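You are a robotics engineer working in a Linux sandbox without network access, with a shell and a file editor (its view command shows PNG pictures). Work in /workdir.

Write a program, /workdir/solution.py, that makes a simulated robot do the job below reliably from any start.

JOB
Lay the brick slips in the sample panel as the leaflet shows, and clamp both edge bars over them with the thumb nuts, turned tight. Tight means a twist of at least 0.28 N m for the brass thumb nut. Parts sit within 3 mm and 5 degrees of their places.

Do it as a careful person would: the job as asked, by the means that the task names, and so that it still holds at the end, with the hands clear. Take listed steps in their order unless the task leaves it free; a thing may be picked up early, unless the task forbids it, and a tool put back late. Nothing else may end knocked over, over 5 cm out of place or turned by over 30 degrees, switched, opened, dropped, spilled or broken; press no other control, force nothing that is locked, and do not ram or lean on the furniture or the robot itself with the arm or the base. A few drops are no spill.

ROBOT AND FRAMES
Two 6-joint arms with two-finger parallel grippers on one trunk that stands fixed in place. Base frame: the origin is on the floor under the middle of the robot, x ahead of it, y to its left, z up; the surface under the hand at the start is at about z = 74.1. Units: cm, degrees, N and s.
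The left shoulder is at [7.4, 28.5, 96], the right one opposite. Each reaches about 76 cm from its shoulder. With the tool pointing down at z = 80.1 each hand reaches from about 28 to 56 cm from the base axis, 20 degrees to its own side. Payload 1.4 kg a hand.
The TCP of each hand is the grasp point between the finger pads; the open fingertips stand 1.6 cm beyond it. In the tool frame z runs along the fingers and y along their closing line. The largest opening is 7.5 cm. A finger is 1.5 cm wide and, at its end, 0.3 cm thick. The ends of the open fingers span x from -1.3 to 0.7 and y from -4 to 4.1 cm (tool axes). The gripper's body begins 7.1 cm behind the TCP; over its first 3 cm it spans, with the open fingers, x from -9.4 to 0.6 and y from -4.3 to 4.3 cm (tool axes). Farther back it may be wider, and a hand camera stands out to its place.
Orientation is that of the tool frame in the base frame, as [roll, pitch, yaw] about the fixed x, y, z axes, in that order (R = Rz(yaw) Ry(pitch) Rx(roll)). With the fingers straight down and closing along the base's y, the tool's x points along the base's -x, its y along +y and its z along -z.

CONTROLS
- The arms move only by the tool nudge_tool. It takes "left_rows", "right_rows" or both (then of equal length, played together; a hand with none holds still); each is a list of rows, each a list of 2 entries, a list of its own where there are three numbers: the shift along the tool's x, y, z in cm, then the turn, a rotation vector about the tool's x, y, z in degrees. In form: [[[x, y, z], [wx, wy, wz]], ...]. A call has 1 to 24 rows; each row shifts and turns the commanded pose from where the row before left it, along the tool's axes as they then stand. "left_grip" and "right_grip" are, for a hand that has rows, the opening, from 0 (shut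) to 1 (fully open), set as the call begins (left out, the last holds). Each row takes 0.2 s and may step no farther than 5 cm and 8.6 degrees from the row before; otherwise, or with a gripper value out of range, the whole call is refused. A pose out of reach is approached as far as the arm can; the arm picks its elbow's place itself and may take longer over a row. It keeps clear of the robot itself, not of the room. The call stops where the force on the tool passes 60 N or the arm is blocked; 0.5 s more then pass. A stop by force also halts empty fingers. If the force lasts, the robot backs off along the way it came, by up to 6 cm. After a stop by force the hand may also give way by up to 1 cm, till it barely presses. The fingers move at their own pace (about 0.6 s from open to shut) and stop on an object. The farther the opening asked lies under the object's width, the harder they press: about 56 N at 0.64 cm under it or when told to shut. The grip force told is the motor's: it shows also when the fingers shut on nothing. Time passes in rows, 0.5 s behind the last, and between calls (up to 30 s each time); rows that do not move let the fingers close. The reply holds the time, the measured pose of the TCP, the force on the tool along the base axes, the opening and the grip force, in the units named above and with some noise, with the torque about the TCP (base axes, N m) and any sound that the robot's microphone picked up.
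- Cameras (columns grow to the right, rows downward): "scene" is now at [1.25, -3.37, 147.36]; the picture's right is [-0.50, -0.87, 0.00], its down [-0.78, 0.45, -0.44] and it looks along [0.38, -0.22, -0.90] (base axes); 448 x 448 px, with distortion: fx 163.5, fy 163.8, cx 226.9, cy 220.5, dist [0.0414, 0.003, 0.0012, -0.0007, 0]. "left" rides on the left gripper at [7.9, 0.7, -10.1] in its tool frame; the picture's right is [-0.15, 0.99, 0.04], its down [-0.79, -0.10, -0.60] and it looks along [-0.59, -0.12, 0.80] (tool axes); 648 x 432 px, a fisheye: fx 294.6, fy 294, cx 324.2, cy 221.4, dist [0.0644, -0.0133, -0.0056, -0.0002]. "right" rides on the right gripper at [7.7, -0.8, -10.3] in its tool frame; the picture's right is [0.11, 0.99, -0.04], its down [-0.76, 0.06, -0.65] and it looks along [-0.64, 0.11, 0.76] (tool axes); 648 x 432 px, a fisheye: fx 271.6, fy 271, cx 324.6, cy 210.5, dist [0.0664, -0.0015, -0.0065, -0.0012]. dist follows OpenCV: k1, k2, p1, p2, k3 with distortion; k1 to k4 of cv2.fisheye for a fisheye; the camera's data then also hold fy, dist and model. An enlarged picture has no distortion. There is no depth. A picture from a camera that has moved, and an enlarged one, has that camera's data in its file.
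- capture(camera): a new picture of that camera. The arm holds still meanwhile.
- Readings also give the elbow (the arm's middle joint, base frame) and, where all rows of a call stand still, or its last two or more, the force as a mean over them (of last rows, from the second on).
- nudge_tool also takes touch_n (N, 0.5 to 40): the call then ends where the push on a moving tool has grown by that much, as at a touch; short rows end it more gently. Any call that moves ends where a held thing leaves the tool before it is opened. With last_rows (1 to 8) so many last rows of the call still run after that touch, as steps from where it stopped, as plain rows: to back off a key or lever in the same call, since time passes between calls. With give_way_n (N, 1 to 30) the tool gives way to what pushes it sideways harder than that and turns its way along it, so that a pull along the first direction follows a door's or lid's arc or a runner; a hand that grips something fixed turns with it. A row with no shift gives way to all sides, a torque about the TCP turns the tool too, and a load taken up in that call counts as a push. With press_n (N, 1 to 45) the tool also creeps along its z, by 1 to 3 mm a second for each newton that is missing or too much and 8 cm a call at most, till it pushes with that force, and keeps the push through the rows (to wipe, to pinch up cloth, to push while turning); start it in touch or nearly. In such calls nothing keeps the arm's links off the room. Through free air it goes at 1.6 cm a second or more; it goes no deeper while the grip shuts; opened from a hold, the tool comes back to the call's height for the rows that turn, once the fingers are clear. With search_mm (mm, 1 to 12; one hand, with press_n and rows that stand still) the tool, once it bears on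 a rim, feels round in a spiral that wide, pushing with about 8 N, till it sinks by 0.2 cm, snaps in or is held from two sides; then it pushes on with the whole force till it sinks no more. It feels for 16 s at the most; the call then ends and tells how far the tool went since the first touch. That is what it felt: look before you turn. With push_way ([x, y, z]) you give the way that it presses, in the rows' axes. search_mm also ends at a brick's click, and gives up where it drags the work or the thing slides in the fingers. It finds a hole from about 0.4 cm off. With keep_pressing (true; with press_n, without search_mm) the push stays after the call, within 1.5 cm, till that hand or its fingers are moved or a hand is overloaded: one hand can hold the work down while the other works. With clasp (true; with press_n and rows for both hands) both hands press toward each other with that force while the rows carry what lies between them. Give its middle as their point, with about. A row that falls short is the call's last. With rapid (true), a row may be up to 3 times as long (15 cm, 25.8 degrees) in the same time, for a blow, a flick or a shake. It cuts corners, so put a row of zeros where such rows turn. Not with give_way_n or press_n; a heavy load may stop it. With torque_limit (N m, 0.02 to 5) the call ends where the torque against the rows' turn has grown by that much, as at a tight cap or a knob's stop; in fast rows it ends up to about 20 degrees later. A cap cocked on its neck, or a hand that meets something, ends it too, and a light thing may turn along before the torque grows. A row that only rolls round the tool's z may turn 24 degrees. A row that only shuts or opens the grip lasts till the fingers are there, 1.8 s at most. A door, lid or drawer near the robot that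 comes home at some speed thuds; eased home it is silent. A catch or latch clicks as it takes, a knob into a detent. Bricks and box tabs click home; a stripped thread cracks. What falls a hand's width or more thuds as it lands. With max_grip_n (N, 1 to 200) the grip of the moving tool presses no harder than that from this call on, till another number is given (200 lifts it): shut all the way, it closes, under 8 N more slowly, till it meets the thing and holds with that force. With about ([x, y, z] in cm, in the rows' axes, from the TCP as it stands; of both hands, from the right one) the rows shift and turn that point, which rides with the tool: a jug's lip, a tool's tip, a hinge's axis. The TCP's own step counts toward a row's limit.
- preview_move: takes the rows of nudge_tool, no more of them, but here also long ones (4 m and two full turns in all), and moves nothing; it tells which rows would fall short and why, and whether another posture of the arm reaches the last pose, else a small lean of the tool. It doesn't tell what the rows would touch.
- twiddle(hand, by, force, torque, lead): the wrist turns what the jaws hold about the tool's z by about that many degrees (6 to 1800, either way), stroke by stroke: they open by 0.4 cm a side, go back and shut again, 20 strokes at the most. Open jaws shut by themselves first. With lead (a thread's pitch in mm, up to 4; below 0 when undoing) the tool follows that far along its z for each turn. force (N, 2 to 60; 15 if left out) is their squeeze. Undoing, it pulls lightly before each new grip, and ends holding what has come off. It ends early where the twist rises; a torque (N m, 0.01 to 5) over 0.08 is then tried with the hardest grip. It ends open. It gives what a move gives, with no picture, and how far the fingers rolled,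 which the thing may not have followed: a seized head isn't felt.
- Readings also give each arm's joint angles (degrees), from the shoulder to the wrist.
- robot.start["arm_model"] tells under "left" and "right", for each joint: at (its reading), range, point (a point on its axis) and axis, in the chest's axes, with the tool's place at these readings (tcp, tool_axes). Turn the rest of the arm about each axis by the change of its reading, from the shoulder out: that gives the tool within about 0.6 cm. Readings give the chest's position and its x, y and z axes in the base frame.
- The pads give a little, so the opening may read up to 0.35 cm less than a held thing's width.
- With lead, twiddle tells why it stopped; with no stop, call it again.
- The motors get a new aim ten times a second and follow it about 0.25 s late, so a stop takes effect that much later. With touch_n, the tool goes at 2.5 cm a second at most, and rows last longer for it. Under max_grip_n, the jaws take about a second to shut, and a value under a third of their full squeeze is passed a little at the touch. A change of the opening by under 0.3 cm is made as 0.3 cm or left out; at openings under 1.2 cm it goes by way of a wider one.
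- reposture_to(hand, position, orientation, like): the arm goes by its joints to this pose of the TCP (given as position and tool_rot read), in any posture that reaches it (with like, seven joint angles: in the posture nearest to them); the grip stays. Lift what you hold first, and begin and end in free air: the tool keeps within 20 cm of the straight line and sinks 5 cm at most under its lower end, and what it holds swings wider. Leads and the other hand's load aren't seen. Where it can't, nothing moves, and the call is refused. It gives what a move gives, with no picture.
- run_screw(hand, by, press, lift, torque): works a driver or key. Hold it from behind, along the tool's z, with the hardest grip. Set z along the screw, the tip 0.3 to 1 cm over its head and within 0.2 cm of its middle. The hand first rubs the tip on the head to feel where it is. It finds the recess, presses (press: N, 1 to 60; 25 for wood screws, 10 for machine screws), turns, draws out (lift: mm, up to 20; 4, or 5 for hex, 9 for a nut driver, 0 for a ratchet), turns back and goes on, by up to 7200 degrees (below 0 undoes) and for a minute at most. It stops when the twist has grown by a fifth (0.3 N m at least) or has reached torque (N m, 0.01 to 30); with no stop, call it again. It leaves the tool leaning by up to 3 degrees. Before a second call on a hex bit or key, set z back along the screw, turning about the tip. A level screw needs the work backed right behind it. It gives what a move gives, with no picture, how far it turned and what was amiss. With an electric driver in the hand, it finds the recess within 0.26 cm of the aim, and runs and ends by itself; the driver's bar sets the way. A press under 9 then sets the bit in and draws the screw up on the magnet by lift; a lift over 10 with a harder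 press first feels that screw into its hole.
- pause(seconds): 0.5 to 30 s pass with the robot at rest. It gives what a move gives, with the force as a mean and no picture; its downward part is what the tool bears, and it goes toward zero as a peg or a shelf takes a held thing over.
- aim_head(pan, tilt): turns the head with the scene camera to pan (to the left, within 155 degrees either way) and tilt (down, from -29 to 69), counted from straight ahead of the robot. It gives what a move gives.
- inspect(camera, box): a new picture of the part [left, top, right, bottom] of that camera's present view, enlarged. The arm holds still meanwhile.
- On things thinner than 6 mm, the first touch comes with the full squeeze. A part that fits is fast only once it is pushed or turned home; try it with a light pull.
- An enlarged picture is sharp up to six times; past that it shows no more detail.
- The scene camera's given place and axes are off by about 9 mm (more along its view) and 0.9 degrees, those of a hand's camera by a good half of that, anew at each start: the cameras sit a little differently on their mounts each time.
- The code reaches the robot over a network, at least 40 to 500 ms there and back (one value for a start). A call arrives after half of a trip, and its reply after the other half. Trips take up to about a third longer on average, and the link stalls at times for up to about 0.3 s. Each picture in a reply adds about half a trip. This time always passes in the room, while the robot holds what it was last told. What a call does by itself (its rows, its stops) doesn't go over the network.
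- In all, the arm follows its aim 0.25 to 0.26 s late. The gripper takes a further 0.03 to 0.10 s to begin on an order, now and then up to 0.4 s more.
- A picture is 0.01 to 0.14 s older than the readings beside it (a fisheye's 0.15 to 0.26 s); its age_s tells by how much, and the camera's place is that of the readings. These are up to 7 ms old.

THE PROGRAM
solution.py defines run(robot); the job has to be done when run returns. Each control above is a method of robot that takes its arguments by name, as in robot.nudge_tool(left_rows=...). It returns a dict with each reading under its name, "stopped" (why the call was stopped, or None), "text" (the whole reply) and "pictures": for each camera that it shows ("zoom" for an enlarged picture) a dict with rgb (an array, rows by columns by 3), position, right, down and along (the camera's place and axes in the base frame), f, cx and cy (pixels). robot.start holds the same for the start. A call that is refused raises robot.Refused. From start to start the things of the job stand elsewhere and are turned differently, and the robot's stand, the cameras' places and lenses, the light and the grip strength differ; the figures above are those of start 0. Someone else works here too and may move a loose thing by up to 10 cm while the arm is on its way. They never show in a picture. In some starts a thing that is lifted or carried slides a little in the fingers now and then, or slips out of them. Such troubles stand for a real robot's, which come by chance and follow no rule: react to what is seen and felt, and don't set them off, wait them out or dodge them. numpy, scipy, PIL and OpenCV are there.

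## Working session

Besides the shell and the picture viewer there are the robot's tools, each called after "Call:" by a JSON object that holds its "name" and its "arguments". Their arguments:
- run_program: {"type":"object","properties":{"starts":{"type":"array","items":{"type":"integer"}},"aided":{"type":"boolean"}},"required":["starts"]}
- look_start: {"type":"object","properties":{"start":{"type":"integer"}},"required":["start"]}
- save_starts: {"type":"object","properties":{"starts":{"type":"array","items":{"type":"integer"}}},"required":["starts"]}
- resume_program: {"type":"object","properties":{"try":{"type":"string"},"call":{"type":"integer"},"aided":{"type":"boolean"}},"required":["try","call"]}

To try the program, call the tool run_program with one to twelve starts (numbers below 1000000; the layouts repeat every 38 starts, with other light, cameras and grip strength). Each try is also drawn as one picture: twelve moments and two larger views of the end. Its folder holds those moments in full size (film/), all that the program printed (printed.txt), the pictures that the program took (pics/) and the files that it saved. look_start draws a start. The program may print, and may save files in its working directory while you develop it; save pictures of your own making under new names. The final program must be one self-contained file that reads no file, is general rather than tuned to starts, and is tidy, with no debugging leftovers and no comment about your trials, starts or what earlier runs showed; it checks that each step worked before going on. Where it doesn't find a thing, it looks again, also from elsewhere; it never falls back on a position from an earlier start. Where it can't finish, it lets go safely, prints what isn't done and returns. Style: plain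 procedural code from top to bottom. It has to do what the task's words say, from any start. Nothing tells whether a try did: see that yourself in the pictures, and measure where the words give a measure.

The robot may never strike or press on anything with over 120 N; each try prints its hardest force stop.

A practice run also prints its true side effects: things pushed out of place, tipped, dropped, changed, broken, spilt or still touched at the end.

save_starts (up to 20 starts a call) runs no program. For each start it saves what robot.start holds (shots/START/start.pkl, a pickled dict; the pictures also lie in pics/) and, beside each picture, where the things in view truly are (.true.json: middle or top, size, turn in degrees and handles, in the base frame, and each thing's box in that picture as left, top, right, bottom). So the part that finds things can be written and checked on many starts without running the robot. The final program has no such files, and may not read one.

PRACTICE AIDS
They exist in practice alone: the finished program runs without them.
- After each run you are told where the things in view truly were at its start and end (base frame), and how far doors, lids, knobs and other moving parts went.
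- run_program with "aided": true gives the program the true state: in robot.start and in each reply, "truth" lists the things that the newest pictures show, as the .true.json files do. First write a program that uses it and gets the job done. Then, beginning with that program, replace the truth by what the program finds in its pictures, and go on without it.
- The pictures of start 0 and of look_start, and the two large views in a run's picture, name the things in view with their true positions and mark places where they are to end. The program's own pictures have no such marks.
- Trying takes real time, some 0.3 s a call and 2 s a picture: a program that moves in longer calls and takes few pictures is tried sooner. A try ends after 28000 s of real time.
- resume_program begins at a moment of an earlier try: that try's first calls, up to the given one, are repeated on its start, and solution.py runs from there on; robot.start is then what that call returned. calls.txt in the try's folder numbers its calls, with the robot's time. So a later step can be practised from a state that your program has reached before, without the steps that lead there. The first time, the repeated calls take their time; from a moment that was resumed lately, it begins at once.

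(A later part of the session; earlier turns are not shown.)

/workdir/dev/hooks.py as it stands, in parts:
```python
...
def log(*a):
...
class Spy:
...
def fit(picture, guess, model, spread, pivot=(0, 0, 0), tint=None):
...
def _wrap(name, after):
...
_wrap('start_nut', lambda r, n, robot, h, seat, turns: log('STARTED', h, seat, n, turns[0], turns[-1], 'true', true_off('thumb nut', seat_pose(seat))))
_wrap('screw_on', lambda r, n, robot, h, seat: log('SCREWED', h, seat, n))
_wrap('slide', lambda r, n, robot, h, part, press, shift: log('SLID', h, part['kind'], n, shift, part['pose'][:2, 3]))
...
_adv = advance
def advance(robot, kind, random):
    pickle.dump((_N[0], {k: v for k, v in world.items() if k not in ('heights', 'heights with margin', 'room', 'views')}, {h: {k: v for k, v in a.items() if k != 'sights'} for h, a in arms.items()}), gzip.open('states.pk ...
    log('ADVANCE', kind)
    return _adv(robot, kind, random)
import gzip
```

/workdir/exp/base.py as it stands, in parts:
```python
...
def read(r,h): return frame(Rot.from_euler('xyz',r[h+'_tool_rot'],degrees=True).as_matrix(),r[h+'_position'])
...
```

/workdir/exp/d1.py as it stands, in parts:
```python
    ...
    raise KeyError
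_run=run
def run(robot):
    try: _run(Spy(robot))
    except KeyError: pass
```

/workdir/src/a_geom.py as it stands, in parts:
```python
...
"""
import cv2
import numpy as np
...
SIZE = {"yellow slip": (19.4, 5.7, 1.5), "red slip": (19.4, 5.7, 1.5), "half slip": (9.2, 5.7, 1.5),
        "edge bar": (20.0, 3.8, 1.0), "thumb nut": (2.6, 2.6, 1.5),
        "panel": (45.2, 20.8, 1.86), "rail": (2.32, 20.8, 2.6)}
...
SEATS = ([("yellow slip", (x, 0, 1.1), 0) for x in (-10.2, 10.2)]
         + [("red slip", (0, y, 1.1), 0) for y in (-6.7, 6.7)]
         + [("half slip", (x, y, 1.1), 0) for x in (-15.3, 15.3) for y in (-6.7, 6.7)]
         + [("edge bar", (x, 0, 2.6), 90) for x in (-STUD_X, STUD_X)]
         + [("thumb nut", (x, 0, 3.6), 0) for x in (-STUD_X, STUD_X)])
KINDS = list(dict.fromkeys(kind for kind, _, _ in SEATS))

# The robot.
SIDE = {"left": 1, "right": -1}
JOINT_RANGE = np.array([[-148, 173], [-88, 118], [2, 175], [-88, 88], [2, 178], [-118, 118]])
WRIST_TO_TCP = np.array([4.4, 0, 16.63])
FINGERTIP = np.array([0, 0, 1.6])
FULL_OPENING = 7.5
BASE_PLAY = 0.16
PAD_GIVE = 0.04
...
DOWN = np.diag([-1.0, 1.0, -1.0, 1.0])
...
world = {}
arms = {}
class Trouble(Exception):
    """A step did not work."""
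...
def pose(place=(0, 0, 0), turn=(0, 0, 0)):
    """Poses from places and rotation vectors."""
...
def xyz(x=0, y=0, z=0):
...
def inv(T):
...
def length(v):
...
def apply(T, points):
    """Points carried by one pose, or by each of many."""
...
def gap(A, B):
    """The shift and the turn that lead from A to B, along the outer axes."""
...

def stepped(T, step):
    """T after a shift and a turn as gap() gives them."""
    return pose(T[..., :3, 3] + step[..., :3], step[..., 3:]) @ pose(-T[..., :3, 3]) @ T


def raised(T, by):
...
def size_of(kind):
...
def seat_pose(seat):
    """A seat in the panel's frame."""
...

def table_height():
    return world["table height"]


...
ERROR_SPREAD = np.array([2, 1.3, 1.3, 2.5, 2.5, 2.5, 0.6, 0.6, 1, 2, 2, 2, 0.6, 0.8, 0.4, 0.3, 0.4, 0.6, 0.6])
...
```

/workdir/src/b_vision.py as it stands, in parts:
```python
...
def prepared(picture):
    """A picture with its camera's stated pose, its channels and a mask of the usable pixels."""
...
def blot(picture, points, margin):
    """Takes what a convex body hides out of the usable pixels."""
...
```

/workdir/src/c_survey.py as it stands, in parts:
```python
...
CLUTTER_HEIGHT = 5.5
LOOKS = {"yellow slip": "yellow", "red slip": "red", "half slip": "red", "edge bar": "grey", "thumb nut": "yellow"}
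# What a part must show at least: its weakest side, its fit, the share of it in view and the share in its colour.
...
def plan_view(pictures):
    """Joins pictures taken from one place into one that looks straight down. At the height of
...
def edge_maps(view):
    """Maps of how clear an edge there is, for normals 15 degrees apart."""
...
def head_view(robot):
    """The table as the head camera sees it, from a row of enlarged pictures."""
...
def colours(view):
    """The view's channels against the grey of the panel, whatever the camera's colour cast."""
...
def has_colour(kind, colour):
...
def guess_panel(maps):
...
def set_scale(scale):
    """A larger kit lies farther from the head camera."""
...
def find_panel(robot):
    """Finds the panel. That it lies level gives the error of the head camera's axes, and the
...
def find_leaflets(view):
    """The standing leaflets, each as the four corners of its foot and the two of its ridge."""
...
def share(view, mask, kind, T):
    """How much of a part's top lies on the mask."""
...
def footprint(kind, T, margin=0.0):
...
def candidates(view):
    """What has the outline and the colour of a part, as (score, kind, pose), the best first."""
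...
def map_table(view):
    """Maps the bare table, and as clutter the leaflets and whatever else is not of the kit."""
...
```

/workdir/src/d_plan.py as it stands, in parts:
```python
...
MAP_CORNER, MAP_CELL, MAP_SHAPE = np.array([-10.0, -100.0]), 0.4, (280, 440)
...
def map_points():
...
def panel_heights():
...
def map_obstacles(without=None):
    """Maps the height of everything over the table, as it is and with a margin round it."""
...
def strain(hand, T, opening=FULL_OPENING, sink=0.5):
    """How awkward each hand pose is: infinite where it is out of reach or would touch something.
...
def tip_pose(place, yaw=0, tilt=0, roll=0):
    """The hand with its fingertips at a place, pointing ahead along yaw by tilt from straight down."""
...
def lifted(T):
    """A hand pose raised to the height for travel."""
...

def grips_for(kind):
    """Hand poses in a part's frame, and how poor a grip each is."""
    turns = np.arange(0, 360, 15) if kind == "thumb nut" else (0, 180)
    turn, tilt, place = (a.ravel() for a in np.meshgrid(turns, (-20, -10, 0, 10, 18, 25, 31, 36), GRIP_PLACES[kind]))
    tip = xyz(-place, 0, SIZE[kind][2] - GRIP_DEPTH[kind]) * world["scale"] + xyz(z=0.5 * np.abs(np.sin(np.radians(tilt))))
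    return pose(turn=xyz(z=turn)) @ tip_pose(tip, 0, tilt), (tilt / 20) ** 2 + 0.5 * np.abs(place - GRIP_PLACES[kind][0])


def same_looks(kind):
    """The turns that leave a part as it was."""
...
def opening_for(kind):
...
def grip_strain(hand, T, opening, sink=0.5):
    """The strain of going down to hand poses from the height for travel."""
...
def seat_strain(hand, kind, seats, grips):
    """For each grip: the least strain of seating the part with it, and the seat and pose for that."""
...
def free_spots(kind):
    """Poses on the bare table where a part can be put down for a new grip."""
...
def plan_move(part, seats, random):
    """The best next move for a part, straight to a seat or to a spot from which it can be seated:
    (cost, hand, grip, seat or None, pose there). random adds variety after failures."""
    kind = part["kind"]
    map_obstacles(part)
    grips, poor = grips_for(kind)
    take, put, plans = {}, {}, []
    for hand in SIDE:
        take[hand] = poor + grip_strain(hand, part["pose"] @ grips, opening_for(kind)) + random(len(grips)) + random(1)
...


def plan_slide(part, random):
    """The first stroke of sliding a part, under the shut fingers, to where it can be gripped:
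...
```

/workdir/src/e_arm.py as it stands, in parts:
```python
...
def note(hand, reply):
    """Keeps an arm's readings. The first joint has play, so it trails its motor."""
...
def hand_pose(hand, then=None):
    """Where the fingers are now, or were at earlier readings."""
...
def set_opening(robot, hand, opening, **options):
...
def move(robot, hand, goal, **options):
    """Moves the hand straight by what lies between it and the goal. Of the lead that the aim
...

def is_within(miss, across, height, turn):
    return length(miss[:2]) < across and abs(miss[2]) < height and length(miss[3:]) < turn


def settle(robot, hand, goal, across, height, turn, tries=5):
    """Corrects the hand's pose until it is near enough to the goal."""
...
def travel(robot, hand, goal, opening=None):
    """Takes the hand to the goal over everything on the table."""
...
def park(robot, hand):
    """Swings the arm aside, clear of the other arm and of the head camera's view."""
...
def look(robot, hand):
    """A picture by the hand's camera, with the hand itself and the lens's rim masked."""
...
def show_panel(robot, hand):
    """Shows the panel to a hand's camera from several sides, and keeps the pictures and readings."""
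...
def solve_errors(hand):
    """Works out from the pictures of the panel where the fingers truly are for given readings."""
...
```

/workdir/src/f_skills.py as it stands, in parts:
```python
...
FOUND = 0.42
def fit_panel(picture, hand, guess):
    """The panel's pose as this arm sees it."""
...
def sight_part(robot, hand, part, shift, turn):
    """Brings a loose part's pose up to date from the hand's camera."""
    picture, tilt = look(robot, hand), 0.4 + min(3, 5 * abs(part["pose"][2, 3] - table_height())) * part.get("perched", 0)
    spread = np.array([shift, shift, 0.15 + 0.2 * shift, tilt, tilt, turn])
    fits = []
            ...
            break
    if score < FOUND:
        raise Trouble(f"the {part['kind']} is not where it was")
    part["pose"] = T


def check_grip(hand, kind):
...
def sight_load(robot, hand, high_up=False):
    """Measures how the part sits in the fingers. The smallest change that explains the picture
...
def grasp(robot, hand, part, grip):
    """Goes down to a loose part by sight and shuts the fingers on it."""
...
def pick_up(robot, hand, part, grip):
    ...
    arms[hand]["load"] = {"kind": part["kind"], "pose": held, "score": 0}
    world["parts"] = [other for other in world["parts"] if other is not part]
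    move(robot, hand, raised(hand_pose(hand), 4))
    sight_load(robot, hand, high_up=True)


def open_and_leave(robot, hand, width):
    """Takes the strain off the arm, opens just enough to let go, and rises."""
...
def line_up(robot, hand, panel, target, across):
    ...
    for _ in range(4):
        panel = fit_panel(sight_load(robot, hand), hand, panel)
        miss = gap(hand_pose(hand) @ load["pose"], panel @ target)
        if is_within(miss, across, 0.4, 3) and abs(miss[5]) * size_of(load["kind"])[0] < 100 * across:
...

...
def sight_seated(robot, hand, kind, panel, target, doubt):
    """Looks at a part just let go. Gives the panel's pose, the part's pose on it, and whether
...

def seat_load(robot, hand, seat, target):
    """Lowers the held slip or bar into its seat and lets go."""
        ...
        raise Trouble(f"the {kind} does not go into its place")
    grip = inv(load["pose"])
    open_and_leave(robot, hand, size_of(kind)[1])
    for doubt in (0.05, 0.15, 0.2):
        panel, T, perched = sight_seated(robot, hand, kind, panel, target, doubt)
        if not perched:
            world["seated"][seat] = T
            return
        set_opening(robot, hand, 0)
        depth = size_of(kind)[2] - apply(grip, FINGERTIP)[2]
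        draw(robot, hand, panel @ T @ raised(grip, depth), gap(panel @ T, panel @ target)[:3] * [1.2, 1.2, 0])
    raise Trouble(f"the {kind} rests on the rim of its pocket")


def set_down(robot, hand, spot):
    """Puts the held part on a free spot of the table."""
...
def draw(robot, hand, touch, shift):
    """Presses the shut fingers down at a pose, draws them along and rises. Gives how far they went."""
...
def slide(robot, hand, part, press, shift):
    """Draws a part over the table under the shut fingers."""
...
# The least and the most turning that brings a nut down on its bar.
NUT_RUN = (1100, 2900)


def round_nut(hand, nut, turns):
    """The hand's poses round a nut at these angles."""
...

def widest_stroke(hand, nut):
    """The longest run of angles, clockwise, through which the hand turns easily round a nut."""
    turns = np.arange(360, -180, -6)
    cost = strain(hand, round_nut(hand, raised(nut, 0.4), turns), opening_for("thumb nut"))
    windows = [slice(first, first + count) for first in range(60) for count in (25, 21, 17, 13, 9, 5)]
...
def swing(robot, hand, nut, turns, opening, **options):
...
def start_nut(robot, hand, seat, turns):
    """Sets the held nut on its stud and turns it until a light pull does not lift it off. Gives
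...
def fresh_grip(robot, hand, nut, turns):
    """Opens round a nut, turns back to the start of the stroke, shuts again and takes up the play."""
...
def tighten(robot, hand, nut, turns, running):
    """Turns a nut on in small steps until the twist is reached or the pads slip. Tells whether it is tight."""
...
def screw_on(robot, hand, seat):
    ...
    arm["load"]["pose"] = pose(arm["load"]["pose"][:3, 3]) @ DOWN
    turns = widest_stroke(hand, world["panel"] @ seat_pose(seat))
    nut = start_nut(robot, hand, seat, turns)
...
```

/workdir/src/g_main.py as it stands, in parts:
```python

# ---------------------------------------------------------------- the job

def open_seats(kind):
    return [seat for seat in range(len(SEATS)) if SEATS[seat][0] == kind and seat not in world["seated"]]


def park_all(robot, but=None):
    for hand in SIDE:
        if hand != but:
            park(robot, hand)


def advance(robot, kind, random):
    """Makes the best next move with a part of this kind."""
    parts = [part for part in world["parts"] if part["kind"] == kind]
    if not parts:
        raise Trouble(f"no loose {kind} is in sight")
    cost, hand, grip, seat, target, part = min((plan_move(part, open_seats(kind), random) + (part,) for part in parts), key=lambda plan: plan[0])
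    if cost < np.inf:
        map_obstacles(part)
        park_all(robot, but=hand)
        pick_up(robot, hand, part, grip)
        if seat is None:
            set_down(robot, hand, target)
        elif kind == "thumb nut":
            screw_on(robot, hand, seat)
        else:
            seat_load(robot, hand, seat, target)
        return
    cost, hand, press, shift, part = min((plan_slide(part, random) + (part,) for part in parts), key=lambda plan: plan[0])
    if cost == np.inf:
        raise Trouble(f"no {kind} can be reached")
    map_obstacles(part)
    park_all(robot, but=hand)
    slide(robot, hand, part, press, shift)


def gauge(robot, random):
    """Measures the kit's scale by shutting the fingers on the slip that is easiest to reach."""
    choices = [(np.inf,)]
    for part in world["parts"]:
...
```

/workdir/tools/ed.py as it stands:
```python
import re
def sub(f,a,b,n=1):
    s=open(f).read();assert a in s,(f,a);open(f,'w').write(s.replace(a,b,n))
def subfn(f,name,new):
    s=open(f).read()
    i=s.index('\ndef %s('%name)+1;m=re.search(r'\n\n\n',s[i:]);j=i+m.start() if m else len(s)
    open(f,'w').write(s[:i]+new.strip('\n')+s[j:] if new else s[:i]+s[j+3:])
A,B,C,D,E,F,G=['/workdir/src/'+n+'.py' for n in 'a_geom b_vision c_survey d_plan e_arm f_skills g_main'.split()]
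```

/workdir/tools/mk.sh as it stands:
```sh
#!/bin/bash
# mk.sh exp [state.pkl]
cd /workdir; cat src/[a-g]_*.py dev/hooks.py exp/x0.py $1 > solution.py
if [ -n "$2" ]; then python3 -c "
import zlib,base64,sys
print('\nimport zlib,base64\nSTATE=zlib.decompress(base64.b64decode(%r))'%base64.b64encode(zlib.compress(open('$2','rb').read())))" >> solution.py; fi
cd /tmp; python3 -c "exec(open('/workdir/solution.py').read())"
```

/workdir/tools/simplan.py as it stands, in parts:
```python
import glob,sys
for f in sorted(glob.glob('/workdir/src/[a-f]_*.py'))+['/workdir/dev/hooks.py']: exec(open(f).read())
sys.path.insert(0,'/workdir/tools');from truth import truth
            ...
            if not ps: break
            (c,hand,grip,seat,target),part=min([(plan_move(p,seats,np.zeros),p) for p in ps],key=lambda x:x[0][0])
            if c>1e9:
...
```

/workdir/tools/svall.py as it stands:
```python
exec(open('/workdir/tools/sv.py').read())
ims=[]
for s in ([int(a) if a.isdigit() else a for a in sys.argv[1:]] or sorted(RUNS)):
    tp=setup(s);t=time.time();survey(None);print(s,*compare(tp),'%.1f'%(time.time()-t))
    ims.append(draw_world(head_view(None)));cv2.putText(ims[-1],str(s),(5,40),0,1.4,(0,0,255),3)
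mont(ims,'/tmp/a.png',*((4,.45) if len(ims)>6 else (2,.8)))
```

View /tmp/b.png

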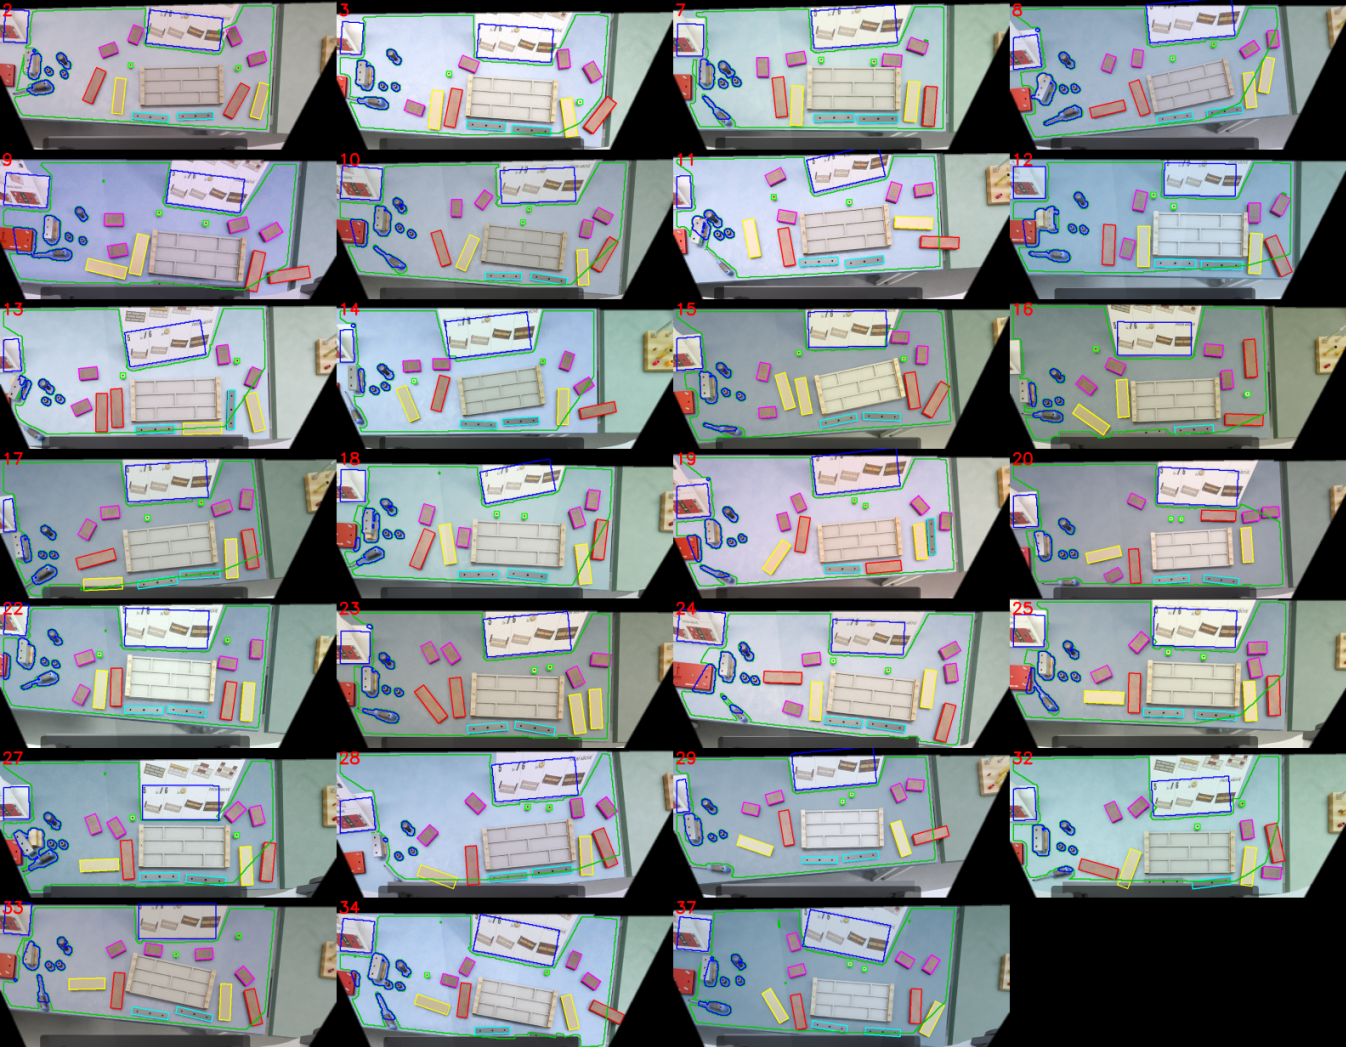

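```bash
cd /workdir; sed -n '/^def head_view/,$p' src/c_survey.py | sed -n '/^def share/,$p'
```

```text
def share(view, mask, kind, T):
    """How much of a part's top lies on the mask."""
    return sample(np.float32(mask), top_pixels(view, kind, T)).mean()


def footprint(kind, T, margin=0.0):
    return map_patch(apply(T, corners(kind, margin)))


def candidates(view):
    """What has the outline and the colour of a part, as (score, kind, pose), the best first."""
    maps, colour, found = edge_maps(view), colours(view), []
    near = length(map_points() - world["panel"][:2, 3]) < 70
    for kind in KINDS:
        least_clear, least_score, least_seen, least_coloured = SIGNS[kind]
        coloured, edges = has_colour(kind, colour) & (view["usable"] > 0), part_edges(kind, FAR_ABOVE, False)
        where = near & (cv2.blur(np.float32(coloured), (13, 13))[::2, ::2] > 0.7 * least_coloured)
        for guess in best_places(maps, edges, np.arange(0, 1 if kind == "thumb nut" else 180, 3), where, least_clear)[:16]:
            T, score = fit(view, guess, lambda _: edges, (0.4, 0.4, 0.5, 0, 0, 2 * (kind != "thumb nut")))
            seen = share(view, view["usable"], kind, T)
            if score > least_score and seen > least_seen and share(view, coloured, kind, T) > least_coloured * seen:
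                found.append((score + 0.3 * seen, kind, T))
    return sorted(found, key=lambda candidate: -candidate[0])


def find_parts(view):
    """Brings the loose parts up to date as far as the view shows the table."""
    eye = view["camera"][:3, 3]
    hidden = [part for part in world["parts"] if share(view, view["usable"], part["kind"], part["pose"]) < 0.98]
    world["parts"], seated = [], [{"kind": SEATS[seat][0], "pose": world["panel"] @ T} for seat, T in world["seated"].items()]

    def overlaps(kind, T, others):
        cells = footprint(kind, T)
        return any((cells & footprint(other["kind"], other["pose"])).sum() > 0.3 * cells.sum() for other in others)

    for _, kind, T in candidates(view):
        alike = [other for other in world["parts"] + seated if LOOKS[other["kind"]] == LOOKS[kind]]
        if not overlaps(kind, T, alike):
            support = np.percentile(panel_heights()[footprint(kind, T, -0.6)], [20, 80]).mean()
            top = apply(T, xyz(z=size_of(kind)[2]))
            along_ray = (top - eye) / (top - eye)[2] * (table_height() + support - T[2, 3])
            world["parts"].append({"kind": kind, "pose": pose(along_ray) @ T})
    world["parts"] += [part for part in hidden if not overlaps(part["kind"], part["pose"], world["parts"])]


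def map_table(view):
    """Maps the bare table, and as clutter the leaflets and whatever else is not of the kit."""
    colour, tint = colours(view), world["table tint"][1:]
    smooth = length(np.concatenate(np.gradient(colour, axis=(0, 1)), -1)) < 0.02
    seen = on_map(view, view["usable"]) > 0.9
    bare = seen & (on_map(view, smooth & (colour[..., 1:] @ tint > 0.5 * tint @ tint)) > 0.9)
    panel = footprint("panel", world["panel"], 4)
    kit = np.any([footprint(part["kind"], part["pose"], 2.6) for part in world["parts"]] + [panel], 0)
    _, labels = cv2.connectedComponents(cv2.morphologyEx(np.uint8(bare | panel), cv2.MORPH_OPEN, disc(3)))
    top = np.uint8(map_patch(map_points()[labels == map_value(labels, world["panel"][:3, 3])]))
    things = cv2.morphologyEx(np.uint8(seen & ~bare & ~kit) & cv2.erode(top, disc(5 / MAP_CELL)), cv2.MORPH_OPEN, disc(2))
    world["table"], world["clutter"] = (bare | kit) & (cv2.erode(top, disc(2)) > 0), CLUTTER_HEIGHT * things
    for leaflet in world["leaflets"]:
        rise = leaflet[2] - leaflet[0]
        height = rise[2] * (1 - np.abs((map_points() - leaflet[2, :2]) @ rise[:2]) / (rise[:2] @ rise[:2]))
        world["clutter"] = np.maximum(world["clutter"], map_patch(leaflet) * height)


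def survey(robot):
    """Looks over the whole table with the head camera; the arms have to be parked."""
    view = head_view(robot)
    panel, score = max((fit(view, guess, panel_edges, (0.5, 0.5, 0, 0, 0, 1)) for guess in (world["panel"], guess_panel(edge_maps(view)))),
                       key=lambda found: found[1])
    if score > 0.3 and not is_within(gap(world["panel"], panel), 0.3, 1, 0.6):
        world["panel"] = panel
    world["leaflets"] = find_leaflets(view)
    for leaflet in world["leaflets"]:
        blot(view, leaflet, 3)
    find_parts(view)
    map_table(view)
```

```bash
cd /workdir; python3 - <<'EOF'
exec(open('/workdir/tools/ed.py').read())
subfn(A,'heading','')
sub(A,'''def table_height():''','''def open_seats(kind):
    return [seat for seat in range(len(SEATS)) if SEATS[seat][0] == kind and seat not in world["seated"]]


def loose_parts(kind):
    return [part for part in world["parts"] if part["kind"] == kind]


def is_missing(kind):
    return len(loose_parts(kind)) < len(open_seats(kind))


def forget(part):
    world["parts"] = [other for other in world["parts"] if other is not part]


def table_height():''')
sub(A,'def stepped(T, step):','''def is_within(miss, across, height, turn):
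    return length(miss[:2]) < across and abs(miss[2]) < height and length(miss[3:]) < turn


def stepped(T, step):''')
subfn(E,'is_within','')
subfn(C,'find_parts','''
def add_part(part):
    """Notes a loose part, if one of its kind is missing and it isn't one that is known already."""
    kind, cells = part["kind"], footprint(part["kind"], part["pose"])
    seated = [footprint(SEATS[seat][0], world["panel"] @ T, 0.6) for seat, T in world["seated"].items() if LOOKS[SEATS[seat][0]] == LOOKS[kind]]
    loose = [footprint(other["kind"], other["pose"]) for other in world["parts"] if LOOKS[other["kind"]] == LOOKS[kind]]
    if is_missing(kind) and all((cells & np.any(known, 0)).sum() < most * cells.sum() for known, most in ((seated, 0.8), (loose, 0.3))):
        world["parts"].append(part)


def find_parts(view):
    """Notes the loose parts in a view. One that lies on the panel is nearer the camera by its height."""
    for _, kind, T in candidates(view):
        support = np.percentile(panel_heights()[footprint(kind, T, -0.6)], [20, 80]).mean()
        ray = apply(T, xyz(z=size_of(kind)[2])) - view["camera"][:3, 3]
        add_part({"kind": kind, "pose": pose(ray / ray[2] * (table_height() + support - T[2, 3])) @ T, "perched": support > 0})
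''')
subfn(C,'survey','''
def survey(robot):
    """Brings all that is known of the table up to date from the head camera. What is hidden from
    it, or still shows its colour, stays where it was."""
    view = head_view(robot)
    guesses = (world["panel"], guess_panel(edge_maps(view)))
    panel, score = max((fit(view, guess, panel_edges, (0.5, 0.5, 0, 0, 0, 1)) for guess in guesses), key=lambda found: found[1])
    if score > 0.3 and not is_within(gap(world["panel"], panel), 0.3, 1, 0.6):
        world["panel"] = panel
    world["leaflets"] = find_leaflets(view)
    for leaflet in world["leaflets"]:
        blot(view, leaflet, 3)
    colour = colours(view)
    possible = {kind: has_colour(kind, colour) | (view["usable"] == 0) for kind in KINDS}

    def presence(kind, T):
        return share(view, possible[kind], kind, T) / SIGNS[kind][3]

    world["seated"] = {seat: T for seat, T in world["seated"].items() if presence(SEATS[seat][0], world["panel"] @ T) > 0.25}
    known, world["parts"] = world["parts"], []
    find_parts(view)
    for part in known:
        if presence(part["kind"], part["pose"]) > 0.8:
            add_part(part)
    map_table(view)
''')
sub(C,'"thumb nut": "yellow"}','"thumb nut": "brass"}')
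sub(C,'''    for kind in KINDS:
        least_clear''','''    for kind in filter(is_missing, KINDS):
        least_clear''')

# planner
s=open(D).read().replace(', random)',')').replace('random(','variety(').replace(' random adds variety after failures.','');open(D,'w').write(s)
sub(D,'def grips_for(kind):','''def variety(count):
    """Chance costs, which make a step go another way after it has failed."""
    return world["chance"].uniform(0, min(world["failures"], 3), count)


def grips_for(kind):''')
subfn(D,'plan_move','''
def plan_move(part, away_from=None):
    """The best next move for a part, straight to a seat or to a spot from which it can be seated:
    (cost, hand, grip, seat or None, pose there). With away_from, it only makes room for that part."""
    kind = part["kind"]
    map_obstacles(part)
    grips, poor = grips_for(kind)
    take, put, plans = {}, {}, []
    for hand in SIDE:
        take[hand] = poor + grip_strain(hand, part["pose"] @ grips, opening_for(kind)) + variety(len(grips)) + variety(1)
        put[hand], where = seat_strain(hand, kind, open_seats(kind), grips)
        best = np.argmin(take[hand] + put[hand] + poor)
        plans.append(((take[hand] + put[hand] + poor)[best], hand, grips[best], *where[best]))
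    spots = free_spots(kind)
    if away_from:
        plans, spots = [(np.inf, None, None, None, None)], spots[length(spots[:, :3, 3] - away_from["pose"][:3, 3]) > 30]
    if min(plan[0] for plan in plans) > 6 and len(spots) and np.isfinite(list(take.values())).any():
        there = {hand: grip_strain(hand, spots[:, None] @ grips, opening_for(kind)) for hand in SIDE}
        onward = np.min([(there[hand] + 2 * poor + put[hand]).min(1) for hand in SIDE], 0)
        by_second_spot = [(there[hand] + poor + (there[hand] + onward[:, None]).min(0)).min(1) + 6 for hand in SIDE]
        onward = np.min([onward] + by_second_spot, 0) + 0.03 * length(spots[:, :3, 3] - part["pose"][:3, 3])
        for hand in SIDE:
            total = take[hand] + there[hand] + onward[:, None] + 6
            spot, best = np.unravel_index(total.argmin(), total.shape)
            plans.append((total[spot, best], hand, grips[best], None, spots[spot]))
    return min(plans, key=lambda plan: plan[0])
''')

# skills
sub(F,'''    if score < FOUND:
        raise''','''    if score < FOUND:
        forget(part)
        raise''')
sub(F,'''0.4 + min(3, 5 * abs(part["pose"][2, 3] - table_height())) * part.get("perched", 0)''','''4 if part.get("perched") else 0.4''')
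sub(F,'''    world["parts"] = [other for other in world["parts"] if other is not part]\n''','    forget(part)\n')
sub(F,'''    grip = inv(load["pose"])
    open_and_leave(robot, hand, size_of(kind)[1])
    for doubt in (0.05, 0.15, 0.2):
        panel, T, perched = sight_seated(robot, hand, kind, panel, target, doubt)
        if not perched:
            world["seated"][seat] = T
            return
        set_opening(robot, hand, 0)
        depth = size_of(kind)[2] - apply(grip, FINGERTIP)[2]
        draw(robot, hand, panel @ T @ raised(grip, depth), gap(panel @ T, panel @ target)[:3] * [1.2, 1.2, 0])
    raise Trouble(f"the {kind} rests on the rim of its pocket")
''','''    open_and_leave(robot, hand, size_of(kind)[1])
    bed_in(robot, hand, seat, panel, target, inv(load["pose"]))
''')
sub(F,'def seat_load(','''def bed_in(robot, hand, seat, panel, target, grip):
    """Checks that a part lies flat in its seat, and draws it in with the fingertips if it doesn't."""
    kind = SEATS[seat][0]
    for doubt in (0.05, 0.15, 0.2):
        panel, T, perched = sight_seated(robot, hand, kind, panel, target, doubt)
        if not perched:
            world["seated"][seat] = T
            return
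        set_opening(robot, hand, 0)
        depth = size_of(kind)[2] - apply(grip, FINGERTIP)[2]
        draw(robot, hand, panel @ T @ raised(grip, depth), gap(panel @ T, panel @ target)[:3] * [1.2, 1.2, 0])
    raise Trouble(f"the {kind} rests on the rim of its pocket")


def seat_load(''')
sub(F,'''    sight_load(robot, hand)
    move(robot, hand, raised(spot, 1.5)''','''    check_grip(hand, load["kind"])
    with suppress(Trouble):
        sight_load(robot, hand)
    move(robot, hand, raised(spot, 1.5)''')
sub(A,'import cv2','from contextlib import suppress\n\nimport cv2')
subfn(F,'screw_on','''
def run_down(robot, hand, seat, nut, turns, turned):
    """Runs a nut, already turned so far, down its stud stroke by stroke and turns it tight."""
    arm, running = arms[hand], []
    arm["load"]["pose"] = inv(NUT_GRIP)
    part = {"kind": "thumb nut", "pose": world["panel"] @ seat_pose(seat)}
    world["parts"].append(part)
    try:
        for turned in range(turned, NUT_RUN[1], np.ptp(turns)):
            fresh_grip(robot, hand, nut, turns)
            if turned < NUT_RUN[0]:
                free = swing(robot, hand, nut, turns[2::2], 0, torque_limit=0.35, rapid=True)
            else:
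                free = swing(robot, hand, nut, turns[1:], 0, torque_limit=0.22)
            if free and arm["twist"] < np.median(running + [arm["twist"]]) + 0.12:
                running.append(arm["twist"])
            elif tighten(robot, hand, nut, turns, np.median(running or [0.1])):
                forget(part)
                world["seated"][seat] = seat_pose(seat)
                return
        raise Trouble("the thumb nut does not come tight")
    finally:
        open_and_leave(robot, hand, opening_for("thumb nut"))


def screw_on(robot, hand, seat):
    """Screws the held nut onto its stud."""
    load = arms[hand]["load"]
    load["pose"] = pose(load["pose"][:3, 3]) @ DOWN
    turns = widest_stroke(hand, world["panel"] @ seat_pose(seat))
    run_down(robot, hand, seat, start_nut(robot, hand, seat, turns), turns, np.ptp(turns))


def finish_in_place(robot, hand, seat, target, grip):
    """Goes back to a part that lies at its seat, and beds it in or turns it tight."""
    kind = SEATS[seat][0]
    if kind == "thumb nut":
        turns = widest_stroke(hand, world["panel"] @ seat_pose(seat), NUT_GRIP)
        target, grip = seat_pose(seat), pose(turn=(0, 0, turns[0])) @ NUT_GRIP
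    travel(robot, hand, raised(world["panel"] @ target @ grip, 5.5), opening_for(kind))
    panel = fit_panel(look(robot, hand), hand, world["panel"])
    if kind == "thumb nut":
        for above in (3, 0.3):
            settle(robot, hand, raised(panel @ target @ grip, above), 0.3, 0.5, 2)
        run_down(robot, hand, seat, panel @ target, turns, NUT_RUN[0])
    else:
        bed_in(robot, hand, seat, panel, target, grip)
''')
sub(F,'''    arm["load"]["pose"] = inv(NUT_GRIP)''','''    arm["load"] = {"kind": "thumb nut", "pose": inv(NUT_GRIP)}''')
sub(F,'NUT_RUN = (1100, 2900)','NUT_RUN = (1100, 2900)\nNUT_GRIP = tip_pose((-0.25, 0, 0.65))')
sub(F,'def widest_stroke(hand, nut):','def widest_stroke(hand, nut, grip):')
sub(F,'round_nut(hand, raised(nut, 0.4), turns), opening_for','raised(nut, 0.4) @ pose(turn=xyz(z=turns)) @ grip, opening_for')
sub(F,'widest_stroke(hand, world["panel"] @ seat_pose(seat))','widest_stroke(hand, world["panel"] @ seat_pose(seat), inv(load["pose"]))')
open(G,'w').write('''

# ---------------------------------------------------------------- the job

TRIES = 6
HEAD_AIMS = [(0, 60), (-20, 60), (20, 60), (0, 50), (0, 69), (-40, 60)]
# Where the hand cameras search, ahead of the robot and beside the panel's middle. The strip
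# along the trunk, which the head camera can't see, comes first.
SEARCH_PLACES = [(19, -12), (19, 12), (19, -38), (19, 38)] + [(x, y) for x in (40, 62) for y in (-38, -12, 12, 38)]


def park_all(robot, but=None):
    for hand in SIDE:
        if hand != but:
            park(robot, hand)


def search(robot, place):
    """Looks for parts round a place on the table with a hand's camera."""
    yaw, back = (a.ravel() for a in np.meshgrid(np.arange(-120, 121, 15), (7, 12, 17)))
    views = tip_pose(place + (0, 0, 17), yaw) @ pose(xyz(back))
    views, back = (a[apply(views, [arms["left"]["mount"][:3, 3]])[:, 0, 0] > 17] for a in (views, back))
    costs = {hand: strain(hand, views) + 0.2 * back + variety(len(views)) for hand in SIDE}
    hand = min(SIDE, key=lambda hand: costs[hand].min())
    if costs[hand].min() < np.inf:
        park_all(robot, but=hand)
        travel(robot, hand, views[costs[hand].argmin()], FULL_OPENING)
        view = plan_view([look(robot, hand)])
        rows, columns = np.indices(view["usable"].shape)
        view["usable"][np.hypot(columns - view["cx"], rows - view["cy"]) > 1.4 * view["f"]] = 0
        for leaflet in world["leaflets"]:
            blot(view, leaflet, 3)
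        find_parts(view)


def look_over(robot):
    """Surveys the table, and searches with the hands for what is missing then."""
    map_obstacles()
    park_all(robot)
    survey(robot)
    for x, y in SEARCH_PLACES:
        if world["gauged"] and any(map(is_missing, KINDS)):
            map_obstacles()
            search(robot, xyz(x, y + world["panel"][1, 3], table_height()))


def face_panel(robot):
    map_obstacles()
    park_all(robot)
    pan, tilt = HEAD_AIMS[world["failures"]]
    robot.aim_head(pan=pan, tilt=tilt)
    find_panel(robot)


def calibrate(robot, hand):
    show_panel(robot, hand)
    solve_errors(hand)


def gauge(robot):
    """Measures the kit's scale by shutting the fingers on the slip that is easiest to reach."""
    choices = [(np.inf, None, None, None)]
    for part in world["parts"]:
        if part["kind"].endswith("slip"):
            map_obstacles(part)
            grips, poor = grips_for(part["kind"])
            for hand in SIDE:
                cost = poor + grip_strain(hand, part["pose"] @ grips, FULL_OPENING) + variety(len(grips)) + variety(1)
                choices.append((cost.min() + (part["kind"] == "half slip"), hand, part, grips[cost.argmin()]))
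    cost, hand, part, grip = min(choices, key=lambda choice: choice[0])
    if cost == np.inf:
        raise Trouble("no slip can be reached")
    map_obstacles(part)
    grasp(robot, hand, part, grip)
    width = arms[hand]["opening"] + PAD_GIVE
    open_and_leave(robot, hand, width + 1)
    park(robot, hand)
    set_scale(width / SIZE[part["kind"]][1])
    for hand in SIDE:
        solve_errors(hand)
    world.update(parts=[], gauged=True)


def best_plan(planner, parts):
    return min((planner(part) + (part,) for part in parts), key=lambda plan: plan[0])


def plan_room(blocked):
    """The move of a neighbour that does most to free a part that can't be reached."""
    plans, parts = [(np.inf,) * 6], world["parts"]
    for other in parts:
        distance = length(other["pose"][:3, 3] - blocked["pose"][:3, 3])
        if other is not blocked and distance < 28:
            cost, *rest = plan_move(other, away_from=blocked)
            forget(other)
            plans.append((cost + distance / 5 + min(plan_move(blocked)[0], plan_slide(blocked)[0], 60), *rest, other))
            world["parts"] = parts
    return min(plans, key=lambda plan: plan[0])


def advance(robot, kind):
    """Makes the best next move toward seating a part of this kind: takes it if it can be gripped,
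    or slides it to where it can, or else makes room round it."""
    parts = loose_parts(kind)
    cost, hand, grip, seat, target, part = best_plan(plan_move, parts)
    if cost == np.inf:
        cost, hand, press, shift, part = best_plan(plan_slide, parts)
        if cost < np.inf:
            map_obstacles(part)
            park_all(robot, but=hand)
            slide(robot, hand, part, press, shift)
            return
        cost, hand, grip, seat, target, part, _ = best_plan(plan_room, parts)
    if cost == np.inf:
        raise Trouble(f"no {kind} can be reached")
    map_obstacles(part)
    park_all(robot, but=hand)
    pick_up(robot, hand, part, grip)
    if seat is None:
        set_down(robot, hand, target)
    elif kind == "thumb nut":
        screw_on(robot, hand, seat)
    else:
        seat_load(robot, hand, seat, target)


def return_to(robot, part, seat):
    """Finishes a part that was left or dropped at its seat."""
    forget(part)
    map_obstacles()
    grips, poor = grips_for(part["kind"])
    plans = []
    for hand in SIDE:
        cost, where = seat_strain(hand, part["kind"], [seat], grips)
        cost = cost + poor + variety(len(grips))
        plans.append((cost.min(), hand, where[cost.argmin()][1], grips[cost.argmin()]))
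    _, hand, target, grip = min(plans, key=lambda plan: plan[0])
    park_all(robot, but=hand)
    finish_in_place(robot, hand, seat, target, grip)


def seat_one(robot, kind):
    """Brings one more part of this kind into a seat."""
    seats = open_seats(kind)
    for _ in range(10):
        at_seat = [(part, seat) for part in loose_parts(kind) for seat in seats for turn in same_looks(kind)
                   if is_within(gap(part["pose"], world["panel"] @ seat_pose(seat) @ turn), 0.8, 3, 8)]
        if at_seat and (world["failures"] < 3 or kind == "thumb nut"):
            return_to(robot, *at_seat[0])
        elif loose_parts(kind):
            advance(robot, kind)
        else:
            raise Trouble(f"no loose {kind} is in sight")
        if open_seats(kind) != seats:
            return
    raise Trouble(f"the {kind} gets no nearer to its place")


def free_hand(robot, hand):
    """After a failed step: raises the hand and puts down what it still holds."""
    arm = arms[hand]
    map_obstacles()
    move(robot, hand, lifted(hand_pose(hand)))
    if arm["load"] and arm["opening"] > 0.5:
        kind, grip = arm["load"]["kind"], inv(arm["load"]["pose"])
        spots = free_spots(kind)
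        cost = grip_strain(hand, spots @ grip, opening_for(kind)) + 0.05 * length(spots[:, :3, 3] - hand_pose(hand)[:3, 3])
        if not np.isfinite(cost).any():
            raise Trouble(f"there is no room to put the {kind} down")
        set_down(robot, hand, spots[np.argmin(cost + variety(len(cost)))])
    arm["load"] = None


def insist(robot, step, *arguments):
    """Does a step. Where it fails, the hands are freed, the table is looked over and it is tried again."""
    for world["failures"] in range(TRIES):
        try:
            if world["failures"] and "panel" in world:
                for hand in SIDE:
                    free_hand(robot, hand)
                look_over(robot)
            step(robot, *arguments)
            return
        except (Trouble, robot.Refused) as trouble:
            print(f"A step failed: {trouble}.")
    raise Trouble(f"the step failed {TRIES} times")


def run(robot):
    for hand in SIDE:
        arms[hand] = {"push": np.zeros(3), "drag": np.zeros(6), "errors": np.zeros(len(ERROR_SPREAD)), "play": BASE_PLAY, "load": None}
        note(hand, robot.start)
        arms[hand].update(aim=arms[hand]["read"], mount=inv(arms[hand]["read"]) @ prepared(robot.start["pictures"][hand])["camera"])
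    world.clear()
    world.update({"scale": 1.0, "gauged": False, "table height": ROUGH_TABLE_HEIGHT, "head error": np.eye(4), "parts": [], "seated": {},
                  "clutter": np.zeros(MAP_SHAPE), "table": map_points()[..., 0] > 25, "chance": np.random.default_rng(0)})
    try:
        insist(robot, face_panel)
        insist(robot, look_over)
        for hand in SIDE:
            insist(robot, calibrate, hand)
        insist(robot, gauge)
        for _ in range(2 * len(KINDS)):
            insist(robot, look_over)
            unfinished = [kind for kind in KINDS if open_seats(kind)]
            if not unfinished:
                break
            for _ in open_seats(unfinished[0]):
                insist(robot, seat_one, unfinished[0])
    except Trouble as trouble:
        print(f"Giving up: {trouble}.")
        for hand in SIDE:
            with suppress(Trouble, robot.Refused):
                free_hand(robot, hand)
                park(robot, hand)
    undone = [f"{len(open_seats(kind))} x {kind}" for kind in KINDS if open_seats(kind)]
    print("Not done: " + ", ".join(undone) if undone else "The panel is laid and both thumb nuts are tight.")
''')
sub(A,'# The robot.\n','# The robot.\nROUGH_TABLE_HEIGHT = 74.1  # only a first guess: the head camera measures it\n')
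H='/workdir/dev/hooks.py'
sub(H,'def advance(robot, kind, random):','def advance(robot, kind):');sub(H,'_adv(robot, kind, random)','_adv(robot, kind)')
open(H,'a').write('''
def _parts(): return [(p['kind'][0], p['pose'][:2, 3].round(1).tolist(), *(['perched'] if p.get('perched') else [])) for p in world['parts']]
_wrap('survey', lambda r, n, robot: log('SURVEY', sorted(world['seated']), world['panel'][:3, 3], _parts(), 'MISSING' * any(map(is_missing, KINDS))))
_wrap('search', lambda r, n, robot, place: log('SEARCH', place, n, _parts()))
_wrap('gauge', lambda r, n, robot: log('GAUGED', '%.3f' % world['scale'], table_height()))
_wrap('return_to', lambda r, n, robot, part, seat: log('RETURNED', seat))
_wrap('seat_one', lambda r, n, robot, kind: None)
_wrap('tighten', lambda r, n, robot, h, nut, turns, running: log('TIGHTEN', r, n, running, arms[h]['twist']))
''')
open('/workdir/exp/u.py','w').write('''
_run=run
def run(robot): _run(Spy(robot))
''')
sub('/workdir/tools/mk.sh',' exp/x0.py','')
EOF
sed -i 's/^for f in sorted(glob.glob(.\/workdir\/src.*$/&\nheading=lambda T: np.degrees(np.arctan2(T[..., 1, 0], T[..., 0, 0]))/' tools/sv.py
for f in src/*.py; do python3 - $f <<'EOF'
import sys,re
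s=open(sys.argv[1]).read().strip('\n')+'\n\n\n';open(sys.argv[1],'w').write(re.sub(r'\n{4,}','\n\n\n',s))
EOF
done; tools/mk.sh exp/u.py; cat tools/simplan.py; python3 tools/svall.py 2 28 9
```

```text
import glob,sys
for f in sorted(glob.glob('/workdir/src/[a-f]_*.py'))+['/workdir/dev/hooks.py']: exec(open(f).read())
sys.path.insert(0,'/workdir/tools');from truth import truth
for s in map(int,sys.argv[1:]):
    world.clear();true_world(truth(s));o='';t=time.time()
    for h in SIDE: arms[h]=dict(errors=np.array([0,0,0,1.25,0,0,.1,.2,1.1,.7,.1,-.45,0,-.6,0,0,0,0,0]),mount=pose((8.1,0,-10.5)))
    for kind in ('yellow slip','red slip','half slip','edge bar','thumb nut'):
        o+=' '+kind[0].upper()+':'
        for _ in range(12):
            seats=[i for i in range(12) if SEATS[i][0]==kind and i not in world['seated']]
            ps=[p for p in world['parts'] if p['kind']==kind]
            if not ps: break
            (c,hand,grip,seat,target),part=min([(plan_move(p,seats,np.zeros),p) for p in ps],key=lambda x:x[0][0])
            if c>1e9:
                (c,hand,press,shift),part=min([(plan_slide(p,np.zeros),p) for p in ps],key=lambda x:x[0][0])
                if c>1e9: o+='STUCK%s'%part['pose'][:2,3];world['parts']=[p for p in world['parts'] if p is not part];continue
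                part['pose']=pose(shift)@part['pose'];o+='d%.0f/%.0f,'%(length(shift),c)
            elif seat is None: part['pose']=target;o+='s%.0f,'%c
            else: world['seated'][seat]=target;world['parts']=[p for p in world['parts'] if p is not part];o+='%s%.0f,'%(hand[0].upper(),c)
    print(s,o,'%.0fs'%(time.time()-t),flush=True)
2 miss [] extra [] err 0.46 3.6
28 miss [] extra [] err 0.70 3.6
9 miss [('edge bar', [19.0, -15.0]), ('edge bar', [17.0, -40.0])] extra [] err 0.50 3.5
```

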